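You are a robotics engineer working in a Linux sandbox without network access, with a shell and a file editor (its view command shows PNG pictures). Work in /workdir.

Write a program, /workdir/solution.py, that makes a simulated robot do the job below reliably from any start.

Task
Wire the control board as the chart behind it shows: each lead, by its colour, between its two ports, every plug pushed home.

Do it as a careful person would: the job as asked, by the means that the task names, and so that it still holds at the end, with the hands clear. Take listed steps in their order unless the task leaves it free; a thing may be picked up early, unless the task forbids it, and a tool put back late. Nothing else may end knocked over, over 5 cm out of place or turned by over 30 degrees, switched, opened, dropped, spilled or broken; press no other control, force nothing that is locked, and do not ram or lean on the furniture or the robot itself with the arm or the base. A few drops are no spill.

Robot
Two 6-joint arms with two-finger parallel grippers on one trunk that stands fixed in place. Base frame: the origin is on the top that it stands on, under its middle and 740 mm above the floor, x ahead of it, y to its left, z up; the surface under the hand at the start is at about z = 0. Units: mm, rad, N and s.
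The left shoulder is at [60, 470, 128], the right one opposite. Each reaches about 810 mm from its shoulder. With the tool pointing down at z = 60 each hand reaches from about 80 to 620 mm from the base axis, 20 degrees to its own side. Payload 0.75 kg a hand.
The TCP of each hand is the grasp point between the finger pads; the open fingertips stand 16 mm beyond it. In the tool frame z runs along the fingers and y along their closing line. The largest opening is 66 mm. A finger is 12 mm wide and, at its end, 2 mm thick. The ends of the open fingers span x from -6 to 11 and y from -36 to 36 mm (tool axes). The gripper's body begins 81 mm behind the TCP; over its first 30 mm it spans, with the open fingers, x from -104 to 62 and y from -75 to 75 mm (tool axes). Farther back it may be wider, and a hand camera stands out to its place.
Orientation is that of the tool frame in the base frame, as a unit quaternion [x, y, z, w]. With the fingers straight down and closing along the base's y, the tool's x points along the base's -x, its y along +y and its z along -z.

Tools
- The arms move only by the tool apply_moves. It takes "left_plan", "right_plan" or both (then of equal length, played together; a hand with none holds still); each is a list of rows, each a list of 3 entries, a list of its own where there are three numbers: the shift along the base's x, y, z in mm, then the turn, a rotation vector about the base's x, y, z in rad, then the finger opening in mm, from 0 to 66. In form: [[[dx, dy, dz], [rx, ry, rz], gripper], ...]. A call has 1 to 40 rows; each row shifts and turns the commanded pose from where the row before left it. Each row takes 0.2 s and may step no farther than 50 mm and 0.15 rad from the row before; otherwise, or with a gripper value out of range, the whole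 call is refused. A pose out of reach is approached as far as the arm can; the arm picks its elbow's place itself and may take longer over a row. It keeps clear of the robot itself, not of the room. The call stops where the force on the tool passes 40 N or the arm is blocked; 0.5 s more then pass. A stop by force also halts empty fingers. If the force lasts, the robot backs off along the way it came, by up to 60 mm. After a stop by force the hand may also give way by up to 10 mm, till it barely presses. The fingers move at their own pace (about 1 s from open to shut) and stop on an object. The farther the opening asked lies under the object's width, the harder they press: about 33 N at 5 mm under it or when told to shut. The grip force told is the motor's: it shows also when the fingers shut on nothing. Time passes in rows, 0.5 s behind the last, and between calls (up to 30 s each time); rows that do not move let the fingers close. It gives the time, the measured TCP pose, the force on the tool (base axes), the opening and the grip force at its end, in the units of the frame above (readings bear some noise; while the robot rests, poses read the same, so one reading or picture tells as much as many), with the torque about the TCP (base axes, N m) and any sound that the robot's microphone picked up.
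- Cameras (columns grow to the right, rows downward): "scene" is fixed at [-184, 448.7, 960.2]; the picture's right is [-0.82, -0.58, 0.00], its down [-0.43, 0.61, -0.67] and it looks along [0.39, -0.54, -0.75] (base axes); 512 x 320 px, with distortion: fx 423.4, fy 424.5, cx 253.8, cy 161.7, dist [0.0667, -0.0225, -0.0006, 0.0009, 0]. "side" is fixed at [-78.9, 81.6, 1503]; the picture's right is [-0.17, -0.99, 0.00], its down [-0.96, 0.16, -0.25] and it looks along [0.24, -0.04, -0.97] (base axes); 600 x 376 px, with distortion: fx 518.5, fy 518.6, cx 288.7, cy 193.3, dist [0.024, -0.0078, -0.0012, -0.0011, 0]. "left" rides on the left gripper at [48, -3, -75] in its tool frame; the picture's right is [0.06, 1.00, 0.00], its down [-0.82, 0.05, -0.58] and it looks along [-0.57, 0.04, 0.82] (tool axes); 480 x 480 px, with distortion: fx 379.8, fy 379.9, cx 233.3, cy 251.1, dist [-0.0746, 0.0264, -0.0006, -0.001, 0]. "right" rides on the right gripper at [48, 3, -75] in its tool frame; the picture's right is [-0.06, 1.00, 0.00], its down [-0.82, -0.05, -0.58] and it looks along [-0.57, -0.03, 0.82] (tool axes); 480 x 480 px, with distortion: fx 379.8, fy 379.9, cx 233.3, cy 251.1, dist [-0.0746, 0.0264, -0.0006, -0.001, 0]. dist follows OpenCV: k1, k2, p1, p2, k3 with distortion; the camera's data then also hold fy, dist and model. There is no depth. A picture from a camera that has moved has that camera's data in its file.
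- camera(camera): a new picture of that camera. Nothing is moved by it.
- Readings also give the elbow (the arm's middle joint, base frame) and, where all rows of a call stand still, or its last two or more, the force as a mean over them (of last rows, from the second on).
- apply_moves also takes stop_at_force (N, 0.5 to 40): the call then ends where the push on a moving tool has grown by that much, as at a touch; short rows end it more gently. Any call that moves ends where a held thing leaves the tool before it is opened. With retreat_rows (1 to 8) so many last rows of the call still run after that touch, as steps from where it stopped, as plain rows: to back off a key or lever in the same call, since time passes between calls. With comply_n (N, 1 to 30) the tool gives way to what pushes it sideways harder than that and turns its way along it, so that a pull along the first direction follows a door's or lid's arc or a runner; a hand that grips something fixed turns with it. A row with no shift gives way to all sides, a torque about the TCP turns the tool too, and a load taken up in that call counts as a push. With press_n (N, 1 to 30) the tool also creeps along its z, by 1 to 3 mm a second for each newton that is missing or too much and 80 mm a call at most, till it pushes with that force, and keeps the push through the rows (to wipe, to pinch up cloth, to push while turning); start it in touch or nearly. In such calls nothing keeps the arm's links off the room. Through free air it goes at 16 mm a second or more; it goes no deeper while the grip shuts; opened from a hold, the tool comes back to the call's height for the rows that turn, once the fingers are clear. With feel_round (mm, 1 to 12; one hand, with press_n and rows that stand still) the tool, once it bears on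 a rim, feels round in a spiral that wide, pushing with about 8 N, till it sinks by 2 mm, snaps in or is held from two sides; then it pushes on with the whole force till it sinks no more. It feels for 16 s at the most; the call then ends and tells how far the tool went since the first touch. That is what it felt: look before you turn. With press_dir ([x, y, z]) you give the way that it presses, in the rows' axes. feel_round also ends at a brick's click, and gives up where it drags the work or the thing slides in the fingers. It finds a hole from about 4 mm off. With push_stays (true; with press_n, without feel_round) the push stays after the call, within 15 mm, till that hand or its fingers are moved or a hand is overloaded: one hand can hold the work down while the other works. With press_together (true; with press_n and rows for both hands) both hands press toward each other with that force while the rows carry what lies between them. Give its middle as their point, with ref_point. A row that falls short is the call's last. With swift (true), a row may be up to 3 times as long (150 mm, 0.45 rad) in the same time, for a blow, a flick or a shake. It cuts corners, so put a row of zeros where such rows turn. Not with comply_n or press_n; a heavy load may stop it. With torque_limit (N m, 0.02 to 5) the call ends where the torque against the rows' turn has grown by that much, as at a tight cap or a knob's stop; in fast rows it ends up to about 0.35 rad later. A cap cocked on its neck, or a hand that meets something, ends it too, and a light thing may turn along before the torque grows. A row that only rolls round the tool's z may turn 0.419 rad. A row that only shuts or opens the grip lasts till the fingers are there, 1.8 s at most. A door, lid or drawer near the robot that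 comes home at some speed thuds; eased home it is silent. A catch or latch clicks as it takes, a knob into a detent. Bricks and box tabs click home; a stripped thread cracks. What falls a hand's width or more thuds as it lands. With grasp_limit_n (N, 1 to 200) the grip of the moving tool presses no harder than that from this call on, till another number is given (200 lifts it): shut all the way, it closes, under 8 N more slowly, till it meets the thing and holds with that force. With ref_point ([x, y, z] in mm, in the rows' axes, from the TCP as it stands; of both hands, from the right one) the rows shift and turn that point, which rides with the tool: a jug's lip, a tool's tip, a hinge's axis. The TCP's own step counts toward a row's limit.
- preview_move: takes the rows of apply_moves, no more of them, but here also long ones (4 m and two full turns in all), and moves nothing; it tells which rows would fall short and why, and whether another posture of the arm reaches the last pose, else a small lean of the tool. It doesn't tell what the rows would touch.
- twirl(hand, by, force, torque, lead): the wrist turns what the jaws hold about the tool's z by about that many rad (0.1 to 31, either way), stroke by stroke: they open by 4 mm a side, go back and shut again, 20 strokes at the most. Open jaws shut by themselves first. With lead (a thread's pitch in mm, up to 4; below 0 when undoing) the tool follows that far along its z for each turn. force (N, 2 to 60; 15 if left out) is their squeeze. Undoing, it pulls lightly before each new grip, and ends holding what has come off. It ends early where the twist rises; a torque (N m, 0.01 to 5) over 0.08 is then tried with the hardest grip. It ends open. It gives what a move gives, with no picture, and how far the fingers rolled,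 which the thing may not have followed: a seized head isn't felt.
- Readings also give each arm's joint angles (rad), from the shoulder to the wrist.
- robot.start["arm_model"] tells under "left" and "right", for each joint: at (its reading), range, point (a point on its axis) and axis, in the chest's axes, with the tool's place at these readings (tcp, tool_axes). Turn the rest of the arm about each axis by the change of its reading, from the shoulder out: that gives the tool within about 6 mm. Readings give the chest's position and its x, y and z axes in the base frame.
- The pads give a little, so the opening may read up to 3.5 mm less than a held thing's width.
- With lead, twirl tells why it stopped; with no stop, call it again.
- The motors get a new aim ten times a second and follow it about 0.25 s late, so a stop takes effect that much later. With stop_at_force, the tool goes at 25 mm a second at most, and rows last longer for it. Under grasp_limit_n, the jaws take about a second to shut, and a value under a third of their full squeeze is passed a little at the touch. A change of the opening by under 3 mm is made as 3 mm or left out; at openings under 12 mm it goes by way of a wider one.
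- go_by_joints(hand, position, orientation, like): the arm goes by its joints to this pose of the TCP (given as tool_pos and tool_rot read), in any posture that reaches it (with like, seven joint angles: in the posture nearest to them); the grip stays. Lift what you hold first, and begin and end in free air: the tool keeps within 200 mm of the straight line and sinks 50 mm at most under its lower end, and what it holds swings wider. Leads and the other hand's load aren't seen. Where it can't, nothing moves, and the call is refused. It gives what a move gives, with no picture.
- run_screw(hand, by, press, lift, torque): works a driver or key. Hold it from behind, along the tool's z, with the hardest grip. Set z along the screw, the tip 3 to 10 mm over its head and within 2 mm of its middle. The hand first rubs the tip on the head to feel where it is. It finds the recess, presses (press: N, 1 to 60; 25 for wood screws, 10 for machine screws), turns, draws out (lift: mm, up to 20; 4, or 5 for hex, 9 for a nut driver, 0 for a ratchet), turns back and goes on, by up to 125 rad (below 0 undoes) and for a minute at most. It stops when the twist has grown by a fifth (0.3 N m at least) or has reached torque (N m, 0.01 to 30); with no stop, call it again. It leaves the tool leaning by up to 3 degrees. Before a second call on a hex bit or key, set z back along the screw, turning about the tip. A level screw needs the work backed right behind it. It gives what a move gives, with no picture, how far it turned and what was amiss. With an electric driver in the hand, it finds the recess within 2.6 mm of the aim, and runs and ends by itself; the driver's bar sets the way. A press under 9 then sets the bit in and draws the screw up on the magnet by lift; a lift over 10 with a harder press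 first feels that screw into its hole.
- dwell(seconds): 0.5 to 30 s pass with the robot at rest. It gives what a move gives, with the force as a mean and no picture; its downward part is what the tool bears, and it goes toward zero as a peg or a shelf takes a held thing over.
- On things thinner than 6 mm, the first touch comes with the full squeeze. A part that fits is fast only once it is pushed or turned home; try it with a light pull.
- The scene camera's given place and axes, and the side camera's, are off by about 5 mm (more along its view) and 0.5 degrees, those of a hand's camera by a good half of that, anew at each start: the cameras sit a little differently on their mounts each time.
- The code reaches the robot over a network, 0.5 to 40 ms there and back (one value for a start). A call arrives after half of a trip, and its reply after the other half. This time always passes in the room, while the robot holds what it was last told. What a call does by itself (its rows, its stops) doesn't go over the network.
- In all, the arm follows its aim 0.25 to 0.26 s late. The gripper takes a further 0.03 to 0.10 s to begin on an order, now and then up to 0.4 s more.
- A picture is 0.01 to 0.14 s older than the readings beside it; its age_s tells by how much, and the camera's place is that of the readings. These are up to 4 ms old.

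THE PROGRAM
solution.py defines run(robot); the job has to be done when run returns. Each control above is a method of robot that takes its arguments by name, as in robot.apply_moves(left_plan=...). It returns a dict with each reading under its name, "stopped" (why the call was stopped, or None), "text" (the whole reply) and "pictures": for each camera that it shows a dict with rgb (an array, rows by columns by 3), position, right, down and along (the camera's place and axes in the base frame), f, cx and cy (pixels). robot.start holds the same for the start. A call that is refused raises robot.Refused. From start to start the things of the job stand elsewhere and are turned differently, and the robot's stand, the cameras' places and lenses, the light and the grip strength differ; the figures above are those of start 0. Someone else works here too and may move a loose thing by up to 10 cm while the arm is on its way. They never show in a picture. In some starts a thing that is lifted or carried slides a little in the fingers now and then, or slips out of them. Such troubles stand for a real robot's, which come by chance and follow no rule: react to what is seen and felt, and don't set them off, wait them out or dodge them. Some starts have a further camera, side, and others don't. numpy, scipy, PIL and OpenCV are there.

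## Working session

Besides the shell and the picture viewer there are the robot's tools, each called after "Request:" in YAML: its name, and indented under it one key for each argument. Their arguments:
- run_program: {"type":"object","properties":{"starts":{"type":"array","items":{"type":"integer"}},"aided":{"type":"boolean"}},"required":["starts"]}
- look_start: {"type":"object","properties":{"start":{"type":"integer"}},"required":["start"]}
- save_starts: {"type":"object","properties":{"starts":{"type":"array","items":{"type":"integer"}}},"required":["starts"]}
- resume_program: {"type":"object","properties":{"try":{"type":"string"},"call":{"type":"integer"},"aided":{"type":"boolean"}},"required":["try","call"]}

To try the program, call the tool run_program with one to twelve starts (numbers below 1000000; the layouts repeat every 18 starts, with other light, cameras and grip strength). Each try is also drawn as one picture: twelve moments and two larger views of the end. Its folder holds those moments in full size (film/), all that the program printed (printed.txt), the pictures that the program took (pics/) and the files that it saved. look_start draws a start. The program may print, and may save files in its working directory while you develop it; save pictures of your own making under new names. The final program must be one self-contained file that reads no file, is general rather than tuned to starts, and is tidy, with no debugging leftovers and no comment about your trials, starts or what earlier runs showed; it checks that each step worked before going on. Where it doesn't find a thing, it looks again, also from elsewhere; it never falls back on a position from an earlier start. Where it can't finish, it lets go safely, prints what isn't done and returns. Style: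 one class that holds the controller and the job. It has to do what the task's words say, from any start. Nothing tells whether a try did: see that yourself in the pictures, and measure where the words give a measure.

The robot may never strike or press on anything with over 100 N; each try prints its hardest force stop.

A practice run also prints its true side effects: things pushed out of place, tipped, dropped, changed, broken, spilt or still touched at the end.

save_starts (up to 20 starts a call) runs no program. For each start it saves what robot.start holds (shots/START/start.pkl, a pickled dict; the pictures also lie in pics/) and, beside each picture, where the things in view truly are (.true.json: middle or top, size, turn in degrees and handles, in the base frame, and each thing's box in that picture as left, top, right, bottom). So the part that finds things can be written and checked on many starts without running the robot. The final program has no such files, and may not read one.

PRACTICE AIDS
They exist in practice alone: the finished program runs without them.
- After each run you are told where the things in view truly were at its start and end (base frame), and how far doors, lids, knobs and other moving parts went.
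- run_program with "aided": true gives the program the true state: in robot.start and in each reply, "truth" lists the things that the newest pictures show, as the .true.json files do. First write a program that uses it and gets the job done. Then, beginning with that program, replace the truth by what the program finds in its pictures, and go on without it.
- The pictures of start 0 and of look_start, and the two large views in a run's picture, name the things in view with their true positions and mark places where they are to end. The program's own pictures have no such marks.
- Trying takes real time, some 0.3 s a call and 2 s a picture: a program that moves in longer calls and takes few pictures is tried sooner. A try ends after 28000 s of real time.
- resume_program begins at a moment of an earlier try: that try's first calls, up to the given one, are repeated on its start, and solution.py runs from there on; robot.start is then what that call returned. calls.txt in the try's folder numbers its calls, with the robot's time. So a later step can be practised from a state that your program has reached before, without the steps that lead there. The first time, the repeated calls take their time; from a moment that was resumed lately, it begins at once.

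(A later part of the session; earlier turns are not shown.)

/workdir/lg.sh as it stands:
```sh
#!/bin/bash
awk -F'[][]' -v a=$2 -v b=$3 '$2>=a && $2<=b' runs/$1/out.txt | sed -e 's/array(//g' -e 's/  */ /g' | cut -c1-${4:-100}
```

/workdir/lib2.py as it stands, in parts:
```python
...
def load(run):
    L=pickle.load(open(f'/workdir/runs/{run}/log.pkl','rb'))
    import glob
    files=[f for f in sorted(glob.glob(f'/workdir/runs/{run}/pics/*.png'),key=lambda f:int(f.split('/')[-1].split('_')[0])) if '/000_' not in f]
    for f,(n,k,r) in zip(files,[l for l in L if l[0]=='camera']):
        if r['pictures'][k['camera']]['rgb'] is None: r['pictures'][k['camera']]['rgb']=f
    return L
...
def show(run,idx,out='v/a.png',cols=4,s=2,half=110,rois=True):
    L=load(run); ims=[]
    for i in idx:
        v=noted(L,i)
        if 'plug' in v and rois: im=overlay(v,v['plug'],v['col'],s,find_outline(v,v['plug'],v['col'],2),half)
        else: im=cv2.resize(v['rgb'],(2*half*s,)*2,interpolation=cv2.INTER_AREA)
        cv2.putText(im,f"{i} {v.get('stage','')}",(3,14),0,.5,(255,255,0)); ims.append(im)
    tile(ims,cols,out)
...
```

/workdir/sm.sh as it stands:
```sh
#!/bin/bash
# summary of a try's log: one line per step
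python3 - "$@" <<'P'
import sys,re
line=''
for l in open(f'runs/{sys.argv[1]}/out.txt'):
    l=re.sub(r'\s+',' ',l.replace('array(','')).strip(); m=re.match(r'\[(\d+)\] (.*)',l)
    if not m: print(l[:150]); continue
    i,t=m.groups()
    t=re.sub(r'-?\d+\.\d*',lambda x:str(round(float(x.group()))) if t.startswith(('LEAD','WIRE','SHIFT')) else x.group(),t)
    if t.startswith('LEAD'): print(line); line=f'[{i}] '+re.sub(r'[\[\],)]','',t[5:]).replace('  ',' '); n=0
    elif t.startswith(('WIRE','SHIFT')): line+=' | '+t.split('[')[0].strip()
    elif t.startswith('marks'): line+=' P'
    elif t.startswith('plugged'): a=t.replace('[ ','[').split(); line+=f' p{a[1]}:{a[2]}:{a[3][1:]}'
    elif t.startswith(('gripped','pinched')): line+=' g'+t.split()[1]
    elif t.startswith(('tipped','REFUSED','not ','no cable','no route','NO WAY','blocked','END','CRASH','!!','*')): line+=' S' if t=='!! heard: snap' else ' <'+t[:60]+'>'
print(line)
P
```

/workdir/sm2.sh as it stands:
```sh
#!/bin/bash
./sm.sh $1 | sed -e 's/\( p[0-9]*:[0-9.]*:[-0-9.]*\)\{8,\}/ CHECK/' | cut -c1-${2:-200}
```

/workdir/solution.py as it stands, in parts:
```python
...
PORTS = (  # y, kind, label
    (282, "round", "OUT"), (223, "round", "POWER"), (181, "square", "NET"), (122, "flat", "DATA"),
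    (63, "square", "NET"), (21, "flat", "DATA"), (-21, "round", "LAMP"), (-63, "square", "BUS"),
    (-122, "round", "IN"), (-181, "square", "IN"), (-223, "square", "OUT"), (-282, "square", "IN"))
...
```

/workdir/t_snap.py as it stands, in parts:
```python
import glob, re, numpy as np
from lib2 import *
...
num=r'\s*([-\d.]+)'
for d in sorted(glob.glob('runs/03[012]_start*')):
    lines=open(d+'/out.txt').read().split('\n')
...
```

Request:
run_program:
  starts: [216,217,219,221,223,225,226,227,230,232,233,237]
  aided: true

```text
start 216: the program ran to its end; ended at 881 s after 602 calls; force stops 0; side effects: none; picture: runs/036_start216/film.png
truly, at the start (base frame, mm): red lead middle [329.0, -38.0, 3.0]; red plug middle [325.0, 93.0, 6.0], turned 2.0 degrees; red plug middle [333.0, -168.0, 6.0], turned -178.0 degrees; blue lead middle [178.0, -41.0, 3.0]; blue plug middle [159.0, 90.0, 7.0], turned 8.0 degrees; blue plug middle [197.0, -172.0, 7.0], turned -172.0 degrees; white lead middle [378.0, -72.0, 3.0]; white plug middle [366.0, 58.0, 6.0], turned 5.0 degrees; white plug middle [389.0, -202.0, 6.0], turned -175.0 degrees; orange lead middle [346.0, -389.0, 3.0]; orange plug middle [346.0, -259.0, 6.0], turned 0.0 degrees; orange plug middle [345.0, -520.0, 6.0], turned 180.0 degrees; yellow lead middle [248.0, -290.0, 3.0]; yellow plug middle [250.0, -158.0, 7.0], turned -1.0 degrees; yellow plug middle [246.0, -423.0, 7.0], turned 179.0 degrees; green lead middle [305.0, -408.0, 3.0]
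truly, at the end (base frame, mm): red lead middle [334.0, 51.0, 13.0]; red plug middle [406.0, 92.0, 24.0], turned -90.0 degrees; red plug middle [405.0, 33.0, 23.0], turned -89.0 degrees; blue lead middle [338.0, -75.0, 17.0]; blue plug middle [407.0, -9.0, 24.0], turned -91.0 degrees; blue plug middle [408.0, -127.0, 24.0], turned -90.0 degrees; white lead middle [336.0, -127.0, 15.0]; white plug middle [406.0, -68.0, 24.0], turned -90.0 degrees; white plug middle [406.0, -169.0, 24.0], turned -90.0 degrees; orange lead middle [337.0, -269.0, 13.0]; orange plug middle [406.0, -211.0, 24.0], turned -90.0 degrees; orange plug middle [406.0, -312.0, 24.0], turned -90.0 degrees; yellow lead middle [338.0, -319.0, 17.0]; yellow plug middle [408.0, -253.0, 24.0], turned -90.0 degrees; yellow plug middle [408.0, -371.0, 24.0], turned -90.0 degrees; green lead middle [333.0, -451.0, 16.0]
All leads are wired.

start 217: the program ran to its end; ended at 998 s after 642 calls; force stops 0; side effects: none; picture: runs/036_start217/film.png
truly, at the start (base frame, mm): red lead middle [258.0, 214.0, 3.0]; red plug middle [207.0, 334.0, 6.0], turned 19.0 degrees; red plug middle [326.0, 104.0, 6.0], turned -143.0 degrees; blue lead middle [139.0, 168.0, 3.0]; blue plug middle [126.0, 300.0, 7.0], turned 6.0 degrees; blue plug middle [152.0, 36.0, 7.0], turned -174.0 degrees; white lead middle [264.0, 231.0, 5.0]; white plug middle [296.0, 357.0, 6.0], turned -19.0 degrees; white plug middle [263.0, 103.0, 6.0], turned -172.0 degrees; orange lead middle [333.0, -208.0, 3.0]; orange plug middle [323.0, -77.0, 6.0], turned 4.0 degrees; yellow lead middle [110.0, -107.0, 3.0]; yellow plug middle [105.0, 25.0, 7.0], turned 2.0 degrees; yellow plug middle [116.0,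 -239.0, 7.0], turned -178.0 degrees; green lead middle [233.0, -103.0, 3.0]; green plug middle [237.0, 29.0, 7.0], turned -1.0 degrees
truly, at the end (base frame, mm): red lead middle [285.0, 250.0, 13.0]; red plug middle [356.0, 292.0, 24.0], turned -90.0 degrees; red plug middle [356.0, 233.0, 24.0], turned -88.0 degrees; blue lead middle [288.0, 123.0, 18.0]; blue plug middle [357.0, 191.0, 24.0], turned -89.0 degrees; blue plug middle [357.0, 73.0, 24.0], turned -89.0 degrees; white lead middle [286.0, 74.0, 15.0]; white plug middle [355.0, 132.0, 24.0], turned -90.0 degrees; white plug middle [355.0, 31.0, 24.0], turned -90.0 degrees; orange lead middle [287.0, -69.0, 13.0]; orange plug middle [355.0, -11.0, 23.0], turned -91.0 degrees; orange plug middle [356.0, -112.0, 23.0], turned -89.0 degrees; yellow lead middle [288.0, -119.0, 17.0]; yellow plug middle [358.0, -53.0, 24.0], turned -90.0 degrees; yellow plug middle [357.0, -171.0, 24.0], turned -91.0 degrees; green lead middle [282.0, -250.0, 17.0]
All leads are wired.

start 219: the program ran to its end; ended at 999 s after 689 calls; force stops 0; side effects: none; picture: runs/036_start219/film.png
truly, at the start (base frame, mm): red lead middle [330.0, 20.0, 3.0]; red plug middle [380.0, 141.0, 6.0], turned -22.0 degrees; red plug middle [281.0, -101.0, 6.0], turned 158.0 degrees; blue lead middle [161.0, -51.0, 3.0]; blue plug middle [138.0, 79.0, 7.0], turned 10.0 degrees; blue plug middle [185.0, -182.0, 7.0], turned -170.0 degrees; white lead middle [363.0, 85.0, 4.0]; white plug middle [354.0, 216.0, 6.0], turned 7.0 degrees; white plug middle [384.0, -43.0, 6.0], turned -173.0 degrees; orange lead middle [361.0, -261.0, 3.0]; orange plug middle [362.0, -130.0, 6.0], turned 0.0 degrees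; orange plug middle [360.0, -391.0, 6.0], turned 180.0 degrees; yellow lead middle [322.0, -302.0, 3.0]; yellow plug middle [321.0, -170.0, 7.0], turned 0.0 degrees; yellow plug middle [323.0, -435.0, 7.0], turned -180.0 degrees; green lead middle [373.0, -390.0, 3.0]
truly, at the end (base frame, mm): red lead middle [334.0, 100.0, 15.0]; red plug middle [406.0, 142.0, 24.0], turned -89.0 degrees; red plug middle [406.0, 82.0, 24.0], turned -88.0 degrees; blue lead middle [338.0, -26.0, 18.0]; blue plug middle [407.0, 41.0, 24.0], turned -89.0 degrees; blue plug middle [408.0, -77.0, 24.0], turned -90.0 degrees; white lead middle [335.0, -75.0, 17.0]; white plug middle [406.0, -18.0, 24.0], turned -90.0 degrees; white plug middle [406.0, -119.0, 24.0], turned -90.0 degrees; orange lead middle [336.0, -218.0, 15.0]; orange plug middle [405.0, -161.0, 23.0], turned -90.0 degrees; orange plug middle [406.0, -262.0, 24.0], turned -90.0 degrees; yellow lead middle [338.0, -269.0, 17.0]; yellow plug middle [407.0, -203.0, 24.0], turned -90.0 degrees; yellow plug middle [408.0, -321.0, 24.0], turned -90.0 degrees; green lead middle [332.0, -398.0, 15.0]
All leads are wired.

start 221: the program ran to its end; ended at 972 s after 629 calls; force stops 0; side effects: none; picture: runs/036_start221/film.png
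truly, at the start (base frame, mm): red lead middle [242.0, 37.0, 3.0]; red plug middle [239.0, 168.0, 6.0], turned 1.0 degrees; red plug middle [246.0, -94.0, 6.0], turned -179.0 degrees; blue lead middle [122.0, -15.0, 3.0]; blue plug middle [164.0, 110.0, 7.0], turned -19.0 degrees; blue plug middle [79.0, -141.0, 7.0], turned 161.0 degrees; white lead middle [294.0, 56.0, 3.0]; white plug middle [285.0, 186.0, 6.0], turned 4.0 degrees; white plug middle [304.0, -74.0, 6.0], turned -176.0 degrees; orange lead middle [323.0, -319.0, 4.0]; orange plug middle [339.0, -188.0, 6.0], turned -3.0 degrees; orange plug middle [324.0, -449.0, 6.0], turned 177.0 degrees; yellow lead middle [288.0, -431.0, 3.0]; yellow plug middle [329.0, -305.0, 7.0], turned -18.0 degrees; yellow plug middle [246.0, -557.0, 7.0], turned 162.0 degrees; green lead middle [202.0, -339.0, 3.0]
truly, at the end (base frame, mm): red lead middle [284.0, 100.0, 18.0]; red plug middle [356.0, 142.0, 24.0], turned -89.0 degrees; red plug middle [356.0, 83.0, 24.0], turned -89.0 degrees; blue lead middle [288.0, -25.0, 18.0]; blue plug middle [357.0, 41.0, 24.0], turned -90.0 degrees; blue plug middle [358.0, -77.0, 24.0], turned -90.0 degrees; white lead middle [286.0, -76.0, 15.0]; white plug middle [355.0, -18.0, 24.0], turned -90.0 degrees; white plug middle [356.0, -119.0, 24.0], turned -90.0 degrees; orange lead middle [287.0, -219.0, 13.0]; orange plug middle [356.0, -161.0, 23.0], turned -93.0 degrees; orange plug middle [356.0, -262.0, 24.0], turned -90.0 degrees; yellow lead middle [288.0, -269.0, 18.0]; yellow plug middle [357.0, -203.0, 24.0], turned -90.0 degrees; yellow plug middle [358.0, -321.0, 24.0], turned -90.0 degrees; green lead middle [283.0, -401.0, 17.0]
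All leads are wired.

start 223: the program ran to its end; ended at 945 s after 629 calls; force stops 0; side effects: none; picture: runs/036_start223/film.png
truly, at the start (base frame, mm): red lead middle [227.0, 176.0, 3.0]; red plug middle [230.0, 307.0, 6.0], turned -2.0 degrees; red plug middle [223.0, 46.0, 6.0], turned 178.0 degrees; blue lead middle [154.0, 34.0, 3.0]; blue plug middle [165.0, 166.0, 7.0], turned -5.0 degrees; blue plug middle [142.0, -98.0, 7.0], turned 175.0 degrees; white lead middle [290.0, 132.0, 3.0]; white plug middle [301.0, 262.0, 6.0], turned -5.0 degrees; white plug middle [278.0, 2.0, 6.0], turned 175.0 degrees; orange lead middle [316.0, -274.0, 3.0]; orange plug middle [305.0, -144.0, 6.0], turned 5.0 degrees; orange plug middle [328.0, -404.0, 6.0], turned -175.0 degrees; yellow lead middle [172.0, -143.0, 3.0]; yellow plug middle [172.0, -10.0, 7.0], turned 0.0 degrees; yellow plug middle [173.0, -275.0, 7.0], turned -180.0 degrees; green lead middle [242.0, -230.0, 3.0]
truly, at the end (base frame, mm): red lead middle [284.0, 200.0, 16.0]; red plug middle [356.0, 242.0, 24.0], turned -89.0 degrees; red plug middle [356.0, 183.0, 24.0], turned -89.0 degrees; blue lead middle [288.0, 74.0, 18.0]; blue plug middle [357.0, 141.0, 24.0], turned -89.0 degrees; blue plug middle [357.0, 23.0, 24.0], turned -90.0 degrees; white lead middle [286.0, 24.0, 16.0]; white plug middle [355.0, 82.0, 24.0], turned -90.0 degrees; white plug middle [355.0, -19.0, 24.0], turned -90.0 degrees; orange lead middle [286.0, -117.0, 14.0]; orange plug middle [356.0, -61.0, 24.0], turned -90.0 degrees; orange plug middle [356.0, -162.0, 23.0], turned -92.0 degrees; yellow lead middle [288.0, -168.0, 20.0]; yellow plug middle [357.0, -103.0, 24.0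], turned -91.0 degrees; yellow plug middle [357.0, -220.0, 24.0], turned -91.0 degrees; green lead middle [282.0, -299.0, 17.0]
All leads are wired.

start 225: the program ran to its end; ended at 920 s after 657 calls; force stops 0; side effects: none; picture: runs/036_start225/film.png
truly, at the start (base frame, mm): red lead middle [250.0, 166.0, 3.0]; red plug middle [239.0, 296.0, 6.0], turned 5.0 degrees; red plug middle [261.0, 36.0, 6.0], turned -175.0 degrees; blue lead middle [153.0, 130.0, 3.0]; blue plug middle [161.0, 262.0, 7.0], turned -3.0 degrees; blue plug middle [145.0, -2.0, 7.0], turned 177.0 degrees; white lead middle [335.0, 182.0, 3.0]; white plug middle [334.0, 312.0, 6.0], turned 1.0 degrees; white plug middle [337.0, 51.0, 6.0], turned -179.0 degrees; orange lead middle [293.0, -190.0, 3.0]; orange plug middle [305.0, -61.0, 6.0], turned -2.0 degrees; orange plug middle [286.0, -319.0, 6.0], turned -179.0 degrees; yellow lead middle [185.0, -165.0, 3.0]; yellow plug middle [185.0, -33.0, 7.0], turned 0.0 degrees; yellow plug middle [185.0, -297.0, 7.0], turned 180.0 degrees; green lead middle [296.0, -217.0, 5.0]
truly, at the end (base frame, mm): red lead middle [284.0, 251.0, 18.0]; red plug middle [356.0, 292.0, 24.0], turned -90.0 degrees; red plug middle [356.0, 233.0, 25.0], turned -88.0 degrees; blue lead middle [288.0, 124.0, 18.0]; blue plug middle [357.0, 191.0, 24.0], turned -90.0 degrees; blue plug middle [357.0, 73.0, 24.0], turned -89.0 degrees; white lead middle [286.0, 74.0, 15.0]; white plug middle [355.0, 132.0, 24.0], turned -90.0 degrees; white plug middle [355.0, 31.0, 24.0], turned -90.0 degrees; orange lead middle [286.0, -70.0, 15.0]; orange plug middle [355.0, -11.0, 24.0], turned -89.0 degrees; orange plug middle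 [356.0, -112.0, 24.0], turned -90.0 degrees; yellow lead middle [288.0, -119.0, 19.0]; yellow plug middle [358.0, -53.0, 24.0], turned -90.0 degrees; yellow plug middle [357.0, -171.0, 24.0], turned -90.0 degrees; green lead middle [282.0, -249.0, 17.0]
All leads are wired.

start 226: the program ran to its end; ended at 971 s after 662 calls; force stops 0; side effects: none; picture: runs/036_start226/film.png
truly, at the start (base frame, mm): red lead middle [360.0, 182.0, 4.0]; red plug middle [350.0, 314.0, 6.0], turned 8.0 degrees; red plug middle [387.0, 55.0, 6.0], turned -173.0 degrees; blue lead middle [155.0, 58.0, 3.0]; blue plug middle [109.0, 181.0, 7.0], turned 18.0 degrees; blue plug middle [191.0, -71.0, 7.0], turned -162.0 degrees; white lead middle [371.0, 76.0, 3.0]; white plug middle [365.0, 206.0, 6.0], turned 3.0 degrees; white plug middle [378.0, -55.0, 6.0], turned -177.0 degrees; orange lead middle [314.0, -142.0, 3.0]; orange plug middle [285.0, -14.0, 6.0], turned 13.0 degrees; orange plug middle [343.0, -269.0, 6.0], turned -167.0 degrees; yellow lead middle [199.0, -90.0, 5.0]; yellow plug middle [146.0, 30.0, 7.0], turned 22.0 degrees; yellow plug middle [244.0, -216.0, 7.0], turned -158.0 degrees; green lead middle [281.0, -215.0, 3.0]
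truly, at the end (base frame, mm): red lead middle [334.0, 203.0, 15.0]; red plug middle [406.0, 242.0, 24.0], turned -90.0 degrees; red plug middle [405.0, 183.0, 25.0], turned -91.0 degrees; blue lead middle [338.0, 75.0, 17.0]; blue plug middle [407.0, 141.0, 24.0], turned -90.0 degrees; blue plug middle [407.0, 23.0, 24.0], turned -90.0 degrees; white lead middle [335.0, 25.0, 14.0]; white plug middle [405.0, 82.0, 24.0], turned -89.0 degrees; white plug middle [405.0, -19.0, 24.0], turned -90.0 degrees; orange lead middle [336.0, -119.0, 15.0]; orange plug middle [405.0, -60.0, 23.0], turned -92.0 degrees; orange plug middle [406.0, -162.0, 24.0], turned -90.0 degrees; yellow lead middle [338.0, -168.0, 19.0]; yellow plug middle [407.0, -103.0, 24.0], turned -90.0 degrees; yellow plug middle [408.0, -221.0, 24.0], turned -90.0 degrees; green lead middle [333.0, -301.0, 17.0]
All leads are wired.

start 227: the program ran to its end; ended at 884 s after 618 calls; force stops 0; side effects: none; picture: runs/036_start227/film.png
truly, at the start (base frame, mm): red lead middle [309.0, 215.0, 3.0]; red plug middle [338.0, 342.0, 6.0], turned -13.0 degrees; red plug middle [281.0, 87.0, 6.0], turned 167.0 degrees; blue lead middle [185.0, 112.0, 3.0]; blue plug middle [178.0, 244.0, 7.0], turned 3.0 degrees; blue plug middle [192.0, -21.0, 7.0], turned -177.0 degrees; white lead middle [371.0, 195.0, 3.0]; white plug middle [373.0, 326.0, 6.0], turned -1.0 degrees; white plug middle [368.0, 65.0, 6.0], turned 179.0 degrees; orange lead middle [351.0, -194.0, 3.0]; orange plug middle [336.0, -64.0, 6.0], turned 7.0 degrees; orange plug middle [367.0, -324.0, 6.0], turned -173.0 degrees; yellow lead middle [227.0, -98.0, 3.0]; yellow plug middle [242.0, 34.0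, 7.0], turned -7.0 degrees; yellow plug middle [211.0, -230.0, 7.0], turned 173.0 degrees; green lead middle [245.0, -178.0, 3.0]
truly, at the end (base frame, mm): red lead middle [334.0, 251.0, 16.0]; red plug middle [406.0, 292.0, 24.0], turned -89.0 degrees; red plug middle [406.0, 233.0, 24.0], turned -89.0 degrees; blue lead middle [338.0, 125.0, 18.0]; blue plug middle [407.0, 191.0, 24.0], turned -90.0 degrees; blue plug middle [407.0, 73.0, 24.0], turned -89.0 degrees; white lead middle [336.0, 74.0, 16.0]; white plug middle [405.0, 132.0, 24.0], turned -90.0 degrees; white plug middle [405.0, 31.0, 24.0], turned -90.0 degrees; orange lead middle [337.0, -69.0, 16.0]; orange plug middle [406.0, -10.0, 24.0], turned -91.0 degrees; orange plug middle [406.0, -112.0, 24.0], turned -90.0 degrees; yellow lead middle [338.0, -119.0, 18.0]; yellow plug middle [407.0, -53.0, 24.0], turned -91.0 degrees; yellow plug middle [408.0, -171.0, 24.0], turned -90.0 degrees; green lead middle [333.0, -251.0, 17.0]
All leads are wired.

start 230: the program ran to its end; ended at 954 s after 649 calls; force stops 0; side effects: none; picture: runs/036_start230/film.png
truly, at the start (base frame, mm): red lead middle [294.0, 162.0, 3.0]; red plug middle [288.0, 293.0, 6.0], turned 3.0 degrees; red plug middle [300.0, 32.0, 6.0], turned -177.0 degrees; blue lead middle [164.0, 82.0, 3.0]; blue plug middle [167.0, 215.0, 7.0], turned -2.0 degrees; blue plug middle [160.0, -50.0, 7.0], turned 178.0 degrees; white lead middle [348.0, 147.0, 3.0]; white plug middle [357.0, 277.0, 6.0], turned -4.0 degrees; white plug middle [339.0, 17.0, 6.0], turned 176.0 degrees; orange lead middle [394.0, -266.0, 3.0]; orange plug middle [391.0, -135.0, 6.0], turned 1.0 degrees; orange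 plug middle [396.0, -397.0, 6.0], turned -179.0 degrees; yellow lead middle [196.0, -229.0, 3.0]; yellow plug middle [211.0, -98.0, 7.0], turned -7.0 degrees; yellow plug middle [180.0, -361.0, 7.0], turned 173.0 degrees; green lead middle [295.0, -247.0, 3.0]
truly, at the end (base frame, mm): red lead middle [334.0, 200.0, 15.0]; red plug middle [406.0, 242.0, 24.0], turned -89.0 degrees; red plug middle [406.0, 182.0, 24.0], turned -88.0 degrees; blue lead middle [338.0, 75.0, 17.0]; blue plug middle [407.0, 141.0, 24.0], turned -90.0 degrees; blue plug middle [407.0, 23.0, 24.0], turned -90.0 degrees; white lead middle [336.0, 23.0, 16.0]; white plug middle [405.0, 82.0, 23.0], turned -90.0 degrees; white plug middle [405.0, -19.0, 24.0], turned -89.0 degrees; orange lead middle [336.0, -119.0, 16.0]; orange plug middle [406.0, -61.0, 24.0], turned -91.0 degrees; orange plug middle [406.0, -162.0, 24.0], turned -90.0 degrees; yellow lead middle [338.0, -169.0, 19.0]; yellow plug middle [407.0, -103.0, 24.0], turned -90.0 degrees; yellow plug middle [407.0, -221.0, 24.0], turned -90.0 degrees; green lead middle [332.0, -301.0, 17.0]
All leads are wired.

start 232: the program ran to its end; ended at 956 s after 652 calls; force stops 0; side effects: none; picture: runs/036_start232/film.png
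truly, at the start (base frame, mm): red lead middle [341.0, 24.0, 3.0]; red plug middle [320.0, 152.0, 6.0], turned 9.0 degrees; red plug middle [362.0, -105.0, 6.0], turned -171.0 degrees; blue lead middle [211.0, 31.0, 3.0]; blue plug middle [231.0, 162.0, 7.0], turned -9.0 degrees; blue plug middle [190.0, -100.0, 7.0], turned 171.0 degrees; white lead middle [382.0, -76.0, 3.0]; white plug middle [375.0, 54.0, 6.0], turned 3.0 degrees; white plug middle [388.0, -206.0, 6.0], turned -177.0 degrees; orange lead middle [327.0, -214.0, 3.0]; orange plug middle [329.0, -83.0, 6.0], turned 0.0 degrees; orange plug middle [321.0, -344.0, 6.0], turned 176.0 degrees; yellow lead middle [241.0, -338.0, 3.0]; yellow plug middle [242.0, -206.0, 7.0], turned 0.0 degrees; yellow plug middle [241.0, -471.0, 7.0], turned 180.0 degrees; green lead middle [308.0, -345.0, 3.0]
truly, at the end (base frame, mm): red lead middle [335.0, 100.0, 13.0]; red plug middle [406.0, 142.0, 24.0], turned -90.0 degrees; red plug middle [406.0, 82.0, 23.0], turned -88.0 degrees; blue lead middle [338.0, -25.0, 18.0]; blue plug middle [408.0, 41.0, 24.0], turned -90.0 degrees; blue plug middle [407.0, -77.0, 24.0], turned -91.0 degrees; white lead middle [336.0, -77.0, 15.0]; white plug middle [405.0, -18.0, 24.0], turned -90.0 degrees; white plug middle [405.0, -119.0, 24.0], turned -90.0 degrees; orange lead middle [338.0, -223.0, 14.0]; orange plug middle [405.0, -161.0, 23.0], turned -91.0 degrees; orange plug middle [406.0, -262.0, 24.0], turned -90.0 degrees; yellow lead middle [338.0, -270.0, 18.0]; yellow plug middle [408.0, -203.0, 24.0], turned -90.0 degrees; yellow plug middle [408.0, -321.0, 24.0], turned -90.0 degrees; green lead middle [332.0, -400.0, 15.0]
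All leads are wired.

start 233: the program ran to its end; ended at 899 s after 599 calls; force stops 0; side effects: none; picture: runs/036_start233/film.png
truly, at the start (base frame, mm): red lead middle [303.0, 124.0, 3.0]; red plug middle [308.0, 254.0, 6.0], turned -3.0 degrees; red plug middle [297.0, -7.0, 6.0], turned 177.0 degrees; blue lead middle [166.0, 63.0, 4.0]; blue plug middle [182.0, 195.0, 7.0], turned -8.0 degrees; blue plug middle [146.0, -68.0, 7.0], turned 172.0 degrees; white lead middle [365.0, 128.0, 3.0]; white plug middle [369.0, 258.0, 6.0], turned -2.0 degrees; white plug middle [362.0, -3.0, 6.0], turned 178.0 degrees; orange lead middle [348.0, -257.0, 3.0]; orange plug middle [357.0, -126.0, 6.0], turned -4.0 degrees; orange plug middle [338.0, -387.0, 6.0], turned 176.0 degrees; yellow lead middle [166.0, -109.0, 3.0]; yellow plug middle [136.0, 21.0, 7.0], turned 13.0 degrees; yellow plug middle [195.0, -238.0, 7.0], turned -167.0 degrees; green lead middle [386.0, -229.0, 3.0]
truly, at the end (base frame, mm): red lead middle [334.0, 200.0, 15.0]; red plug middle [406.0, 242.0, 24.0], turned -90.0 degrees; red plug middle [406.0, 183.0, 24.0], turned -88.0 degrees; blue lead middle [338.0, 74.0, 18.0]; blue plug middle [407.0, 141.0, 24.0], turned -89.0 degrees; blue plug middle [407.0, 23.0, 24.0], turned -90.0 degrees; white lead middle [336.0, 23.0, 16.0]; white plug middle [405.0, 82.0, 24.0], turned -90.0 degrees; white plug middle [406.0, -19.0, 24.0], turned -90.0 degrees; orange lead middle [336.0, -119.0, 15.0]; orange plug middle [406.0, -61.0, 24.0], turned -91.0 degrees; orange plug middle [406.0, -162.0, 24.0], turned -90.0 degrees; yellow lead middle [338.0, -169.0, 18.0]; yellow plug middle [407.0, -103.0,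 24.0], turned -90.0 degrees; yellow plug middle [407.0, -221.0, 24.0], turned -90.0 degrees; green lead middle [332.0, -300.0, 15.0]
All leads are wired.

start 237: the program ran to its end; ended at 1070 s after 686 calls; force stops 0; side effects: none; picture: runs/036_start237/film.png
truly, at the start (base frame, mm): red lead middle [330.0, 20.0, 3.0]; red plug middle [380.0, 141.0, 6.0], turned -22.0 degrees; red plug middle [281.0, -101.0, 6.0], turned 158.0 degrees; blue lead middle [161.0, -51.0, 3.0]; blue plug middle [138.0, 79.0, 7.0], turned 10.0 degrees; blue plug middle [185.0, -182.0, 7.0], turned -170.0 degrees; white lead middle [363.0, 85.0, 4.0]; white plug middle [354.0, 216.0, 6.0], turned 7.0 degrees; white plug middle [384.0, -43.0, 6.0], turned -173.0 degrees; orange lead middle [361.0, -261.0, 3.0]; orange plug middle [362.0, -130.0, 6.0], turned 0.0 degrees; orange plug middle [360.0, -391.0, 6.0], turned 180.0 degrees; yellow lead middle [322.0, -302.0, 3.0]; yellow plug middle [321.0, -170.0, 7.0], turned 0.0 degrees; yellow plug middle [323.0, -435.0, 7.0], turned -180.0 degrees; green lead middle [373.0, -390.0, 3.0]
truly, at the end (base frame, mm): red lead middle [334.0, 100.0, 15.0]; red plug middle [406.0, 142.0, 24.0], turned -89.0 degrees; red plug middle [406.0, 82.0, 24.0], turned -88.0 degrees; blue lead middle [338.0, -25.0, 18.0]; blue plug middle [407.0, 41.0, 24.0], turned -90.0 degrees; blue plug middle [407.0, -77.0, 24.0], turned -90.0 degrees; white lead middle [335.0, -74.0, 17.0]; white plug middle [405.0, -18.0, 24.0], turned -90.0 degrees; white plug middle [406.0, -119.0, 24.0], turned -90.0 degrees; orange lead middle [336.0, -217.0, 12.0]; orange plug middle [406.0, -161.0, 24.0], turned -90.0 degrees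; orange plug middle [406.0, -262.0, 24.0], turned -90.0 degrees; yellow lead middle [340.0, -253.0, 17.0]; yellow plug middle [407.0, -203.0, 24.0], turned 88.0 degrees; yellow plug middle [407.0, -321.0, 24.0], turned 90.0 degrees; green lead middle [332.0, -394.0, 16.0]
All leads are wired.
```

```bash
cd /workdir && cp final_033.py solution.py && cat > odd.sh <<'EOF'
#!/bin/bash
for d in runs/$1_start*; do s=$(basename $d); echo "== $s"; ./sm2.sh $s 190 | sed -e 's/P \(P \)*S/P S/' -e 's/ CHECK <END t [0-9.]* snaps 12 \[0, 1, 2, 3, 4, 5, 6, 7, 8, 9, 10, 11\]>/ p0:1:0/' | grep -v -E '\| (WIRE [0-9]+ (left|right) [0-9]+ -?[0-9]+ g[0-9.]+ P S p[0-9]+:[0-9.]+:[-0-9.]+|SHIFT [0-9]+ (left|right) [0-9]+ [a-z0-9]+ g[0-9.]+)$' | grep -v '^$'; done
EOF
chmod +x odd.sh; ./odd.sh 036; sed -i "s#runs/03\[012\]_start\*#runs/'+sys.argv[1]+'_start*#; s/^import glob, re/import sys, glob, re/" t_snap.py; python - <<'EOF'
import glob,re,numpy as np
from lib2 import PORTS
for pat in ('03[012]','036'):
    a={'square':[],'flat':[],'round':[]}
    for d in glob.glob(f'/workdir/runs/{pat}_start*'):
        last={}
        for m in re.finditer(r'plugged (\d+) ([\d.]+) \[\s*([-\d.]+)',open(d+'/out.txt').read()): last[int(m[1])]=float(m[3])
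        for p,x in last.items(): a[PORTS[p][1]].append(x)
    for k,v in a.items(): print(pat,k,len(v),np.percentile(v,[0,2,10,50,90,100]))
EOF
```

```text
== 036_start216
[101] white -12 -62 -42 t 172 | SHIFT 87 right 16 inf g16.5 <blocked [1.8 3.9 5.7] [0.1, 3.0, 10.0]>
== 036_start217
[115] orange -106 -235 -84 t 228 | WIRE 51 right 8 0 g11.6 P p8:0.72:-4.2 S p8:0.55:0.9
[492] yellow -256 -262 -90 -266 27 90 t 750 | SHIFT 48 right 16 inf g17.7 <blocked [-0.4 0.3 3.5] [-0.4, 1.5, 13.9]>
== 036_start219
 <!! head pan, tilt: [-0.166, 1.026]> <!! head pan, tilt: [-0.166, 1.026]> <!! head pan, tilt: [-0.166, 1.026]> <!! head pan, tilt: [-0.166, 1.026]> <!! head pan, tilt: [-0.166, 1.026]> <!! 
[62] green -65 -393 -102 -33 -106 78 t 114 | WIRE 82 right 11 0 <!! head pan, tilt: [-0.166, 1.026]> <!! head pan, tilt: [-0.166, 1.026]> <!! head pan, tilt: [-0.166, 1.026]> <!! head pan, t
[107] green -27 -96 43 t 166 | WIRE 116 right 10 0 <!! head pan, tilt: [-0.166, 1.026]> <!! head pan, tilt: [-0.166, 1.026]> <!! head pan, tilt: [-0.166, 1.026]> <!! head pan, tilt: [-0.166,
[155] orange -56 22 85 -59 -272 -95 t 217 | WIRE 159 right 6 0 <!! head pan, tilt: [-0.166, 1.026]> <!! head pan, tilt: [-0.166, 1.026]> <!! head pan, tilt: [-0.166, 1.026]> <!! head pan, ti
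[218] orange -96 -233 -77 t 288 | SHIFT 71 right 5 inf <!! head pan, tilt: [-0.166, 1.026]> <!! head pan, tilt: [-0.166, 1.026]> <!! head pan, tilt: [-0.166, 1.026]> <!! head pan, tilt: [-0.
[236] orange -121 -201 -77 t 320 | SHIFT 60 right 5 inf <!! head pan, tilt: [-0.166, 1.026]> <!! head pan, tilt: [-0.166, 1.026]> <!! head pan, tilt: [-0.166, 1.026]> <!! head pan, tilt: [-0
[252] orange -144 -195 -83 t 351 | WIRE 46 right 8 0 <!! head pan, tilt: [-0.166, 1.026]> <!! head pan, tilt: [-0.166, 1.026]> <!! head pan, tilt: [-0.166, 1.026]> <!! head pan, tilt: [-0.16
[301] white -35 80 -83 -68 375 97 t 411 | SHIFT 56 left 5 inf <!! head pan, tilt: [-0.166, 1.026]> <!! head pan, tilt: [-0.166, 1.026]> <!! head pan, tilt: [-0.166, 1.026]> <!! head pan, til
[320] white -85 25 -95 -64 326 91 t 467 | WIRE 52 right 5 0 <!! head pan, tilt: [-0.166, 1.026]> <!! head pan, tilt: [-0.166, 1.026]> <!! head pan, tilt: [-0.166, 1.026]> <!! head pan, tilt:
[368] white -128 219 85 t 532 | WIRE 62 right 3 0 <!! head pan, tilt: [-0.166, 1.026]> <!! head pan, tilt: [-0.166, 1.026]> <!! head pan, tilt: [-0.166, 1.026]> <!! head pan, tilt: [-0.166, 
[408] yellow -120 -20 91 -96 -307 -95 t 587 | WIRE 193 right 7 0 <!! head pan, tilt: [-0.166, 1.026]> <!! head pan, tilt: [-0.166, 1.026]> <!! head pan, tilt: [-0.166, 1.026]> <!! head pan, 
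[440] yellow -165 -247 -101 t 628 | WIRE 48 right 9 0 <!! head pan, tilt: [-0.166, 1.026]> <!! head pan, tilt: [-0.166, 1.026]> <!! head pan, tilt: [-0.166, 1.026]> <!! head pan, tilt: [-0.1
[475] red -35 292 67 -144 25 -113 t 673 | WIRE 63 left 0 0 <!! head pan, tilt: [-0.166, 1.026]> <!! head pan, tilt: [-0.166, 1.026]> <!! head pan, tilt: [-0.166, 1.026]> <!! head pan, tilt: 
[510] red -179 93 -113 t 730 | WIRE 68 left 1 0 <!! head pan, tilt: [-0.166, 1.026]> <!! head pan, tilt: [-0.166, 1.026]> <!! head pan, tilt: [-0.166, 1.026]> <!! head pan, tilt: [-0.166, 1.
[547] blue -232 -58 -83 -284 234 97 t 788 | WIRE 118 right 4 0 <!! head pan, tilt: [-0.166, 1.026]> <!! head pan, tilt: [-0.166, 1.026]> <!! head pan, tilt: [-0.166, 1.026]> <!! head pan, ti
[581] blue -250 184 133 t 837 | SHIFT 46 right 16 inf <!! head pan, tilt: [-0.166, 1.026]> <!! head pan, tilt: [-0.166, 1.026]> <!! head pan, tilt: [-0.166, 1.026]> <!! head pan, tilt: [-0.1
[599] blue -163 238 91 t 880 | WIRE 60 left 2 0 <!! head pan, tilt: [-0.166, 1.026]> <!! head pan, tilt: [-0.166, 1.026]> <!! head pan, tilt: [-0.166, 1.026]> <!! head pan, tilt: [-0.166, 1.
== 036_start221
== 036_start223
== 036_start225
== 036_start226
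[281] orange -140 40 102 -74 -245 -78 t 432 | WIRE 55 right 8 0 g11.2 P S p8:0.45:1.5 p8:0.48:1.2
== 036_start227
[282] red -157 78 -101 t 440 | WIRE 57 left 1 0 g11.4 P p1:0.0:0. p1:0.0:0. p1:0.0:0.
== 036_start230
[66] orange -22 -371 -91 -28 -80 89 t 124 | WIRE 96 right 8 0 g11.2 P S p8:0.45:1.6 p8:0.52:1.2
[224] white -110 226 78 t 352 <NO WAY inf 191.27680186129737>
[226] white -110 220 72 t 356 <NO WAY inf 184.10240577565924>
== 036_start232
[294] orange -140 51 84 t 486 | WIRE 53 right 6 0 g11.3 P p6:1.0:-5. S p6:1.0:0.2
== 036_start233
== 036_start237
[333] yellow -110 -263 -65 -87 7 67 t 521 | WIRE 195 right 7 0 g11.8 <tipped -55 -40.0 -40.0 -60.0>
[350] yellow -121 -23 37 -106 -265 -53 t 553 | WIRE 191 right 7 0 g11.8 <tipped 55 -80.0 0.0 0.0>
[367] yellow -202 -18 67 -102 -270 -53 t 582 | WIRE 63 right 7 0 g11.8 <tipped 55 0.0 0.0 0.0>
03[012] square 215 [-0.7 -0.4 -0.1  0.3  0.5  0.8]
03[012] flat 72 [-0.7  -0.56 -0.2   0.1   0.3   0.5 ]
03[012] round 144 [-0.1   0.09  0.23  0.7   1.3   1.6 ]
036 square 72 [-0.1  -0.06  0.01  0.4   0.6   0.7 ]
036 flat 24 [-0.1  -0.1  -0.07  0.15  0.37  0.4 ]
036 round 48 [0.   0.09 0.2  0.9  1.3  1.5 ]
```

```bash
cd /workdir && ./sm2.sh 036_start237 160
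```

```text
[62] green -64 -392 -102 -32 -107 78 t 113 | WIRE 82 right 11 0 g14.8 P S p11:0.98:0.8
[98] green -29 -96 43 t 158 | WIRE 160 right 10 0 g14.8 P S p10:0.88:0.6
[132] orange -59 -267 -95 -56 22 85 t 196 | WIRE 158 right 6 0 g11.5 P S p6:1.0:0.7
[161] orange -92 -235 -71 t 233 | SHIFT 70 right 5 inf g3.0
[179] orange -146 -204 -95 t 265 | WIRE 49 right 8 0 g11.5 P S p8:0.51:1.1
[213] white -32 79 -83 -66 374 97 t 311 | SHIFT 56 left 5 inf g2.2
[233] white -82 26 -95 -64 323 91 t 369 | WIRE 53 right 5 0 g14.8 P S p5:0.78:0.3
[272] white -122 221 85 t 425 | WIRE 62 right 3 0 g14.8 P S p3:0.95:0.2
[315] yellow -96 -18 85 -97 -304 -95 t 484 | SHIFT 547 right 5 inf g2.6
[333] yellow -110 -263 -65 -87 7 67 t 521 | WIRE 195 right 7 0 g11.8 <tipped -55 -40.0 -40.0 -60.0>
[350] yellow -121 -23 37 -106 -265 -53 t 553 | WIRE 191 right 7 0 g11.8 <tipped 55 -80.0 0.0 0.0>
[367] yellow -202 -18 67 -102 -270 -53 t 582 | WIRE 63 right 7 0 g11.8 <tipped 55 0.0 0.0 0.0>
[384] yellow -215 -17 79 -103 -271 -59 t 612 | SHIFT 56 right 5 469 g1.9
[400] yellow -248 46 139 -116 -202 -65 t 651 | WIRE 61 right 9 0 g14.8 P S p9:1.0:0.5
[433] yellow -219 -20 133 t 692 | WIRE 182 right 7 0 g14.8 P P S p7:1.0:0.2
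[484] red -35 292 67 -146 21 -113 t 754 | WIRE 63 left 0 0 g11.5 P S p0:0.85:0.4
[518] red -179 90 -113 t 810 | WIRE 68 left 1 0 g11.5 P S p1:0.89:0.4
[556] blue -237 -57 -83 -285 233 97 t 869 | WIRE 118 right 4 0 g14.8 P S p4:1.0:0.3
[590] blue -253 182 139 t 918 | SHIFT 46 right 16 inf g14.8
[610] blue -167 237 91 t 962 | WIRE 60 left 2 0 g14.8 P S CHECK <END t 1047.0 snaps 12 [0, 1, 2, 3, 4, 5, 6, 7, 8, 9, 10, 11]>
```

```bash
cd /workdir && grep -l 'head pan' runs/*/out.txt | tr '\n' ' '; ./lg.sh 036_start227 282 345 110; python - <<'EOF'
from lib2 import *
L=load('036_start227')
idx=[i for i in range(284,335) if L[i][0]=='camera'][:12]
show('036_start227',idx,cols=4,s=1,half=160,rois=False)
EOF
```

```text
runs/036_start219/out.txt [282] LEAD red [[-156.6, 78. , -101. ])] t 439.7
[282] WIRE 57 left 1 0 [-156.6 78. -0. 282. ]
[284] lying 0.98 0 [0.9 0.2 1.8] [-4.6 1. ]
[286] lying 0.82 0 [ 1.5 -0.4 -1.4] [-1.5 0.3]
[291] lying 0.9 0 [ 1.6 -2. 6. ] [-0.9 -0.4]
[292] gripped 11.4
[294] held 0.93 [-0.5 0.1 0.3 -0. -1.3 0.2]
[297] held 1.0 [ 0. -0.2 0.2 -0. -0.5 -0.6]
[300] marks 5
[301] crept 0 [-2.4 0.6 -0. ]
[302] crept 0 [-0.9 -0.6 -1. ]
[303] crept 0 [ 0.4 -0.1 0.5]
[304] push 4 [ 1.1 -0.4 1.1] [-7.6, 0.3, -6.7]
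[305] push 8 [ 2.2 -0. 0.9] [-11.1, 1.5, -6.8]
[306] push 12 [3.8 0. 1.5] [-15.6, 2.3, -5.6]
[307] push 16 [4. 0.2 1.5] [-21.4, 2.6, -5.1]
[308] push 20 [ 4.8 -0. 2.2] [-23.2, 0.9, -3.4]
[309] push 24 [ 7.4 -0.1 3.8] [-26.5, 1.0, -3.3]
[310] push 28 [11.9 0.2 6.1] [-25.0, 1.6, -4.0]
[315] plugged 1 0.0 [ 0. 0. 0. 0. -0. 0.]
[317] plugged 1 0.0 [ 0. 0. 0. 0. -0. -0.]
[319] plugged 1 0.0 [ 0. 0. 0. 0. 0. -0.]
[321] LEAD red [[-28.1, 151.6, -29.1])] t 488.5
[321] WIRE 38 left 1 0 [-28.1 151.6 0. 282. ]
[323] lying 1.0 0 [ 0.5 -1.7 0.4] [-3.8 -0.6]
[325] lying 0.97 0 [ 0.6 -3.9 -5.1] [-1.1 -0.1]
[329] lying 0.83 0 [ 1.3 -2.4 -1.6] [-0.9 0.3]
[330] gripped 11.4
[332] held 1.04 [ 0.2 0. 0.1 -0. -0.7 0.1]
[335] held 0.96 [-0.2 -0.1 -0.1 -0. -0. -0.3]
[338] marks 5
[339] crept 0 [-2.4 -0.3 0.8]
[340] crept 0 [-1.4 -0. -0. ]
[341] crept 0 [0.6 0.5 0.8]
[342] push 4 [ 2.7 -0.2 -0. ] [-11.4, 3.6, 2.1]
[343] push 8 [ 4.5 0.2 -0.4] [-15.3, 4.1, 1.8]
[344] push 12 [5.8 0.2 0.3] [-17.5, 3.3, 0.7]
[345] !! heard: snap
[345] push 16 [ 9.6 0.4 -0.1] [-17.2, 0.9, -1.6]
```

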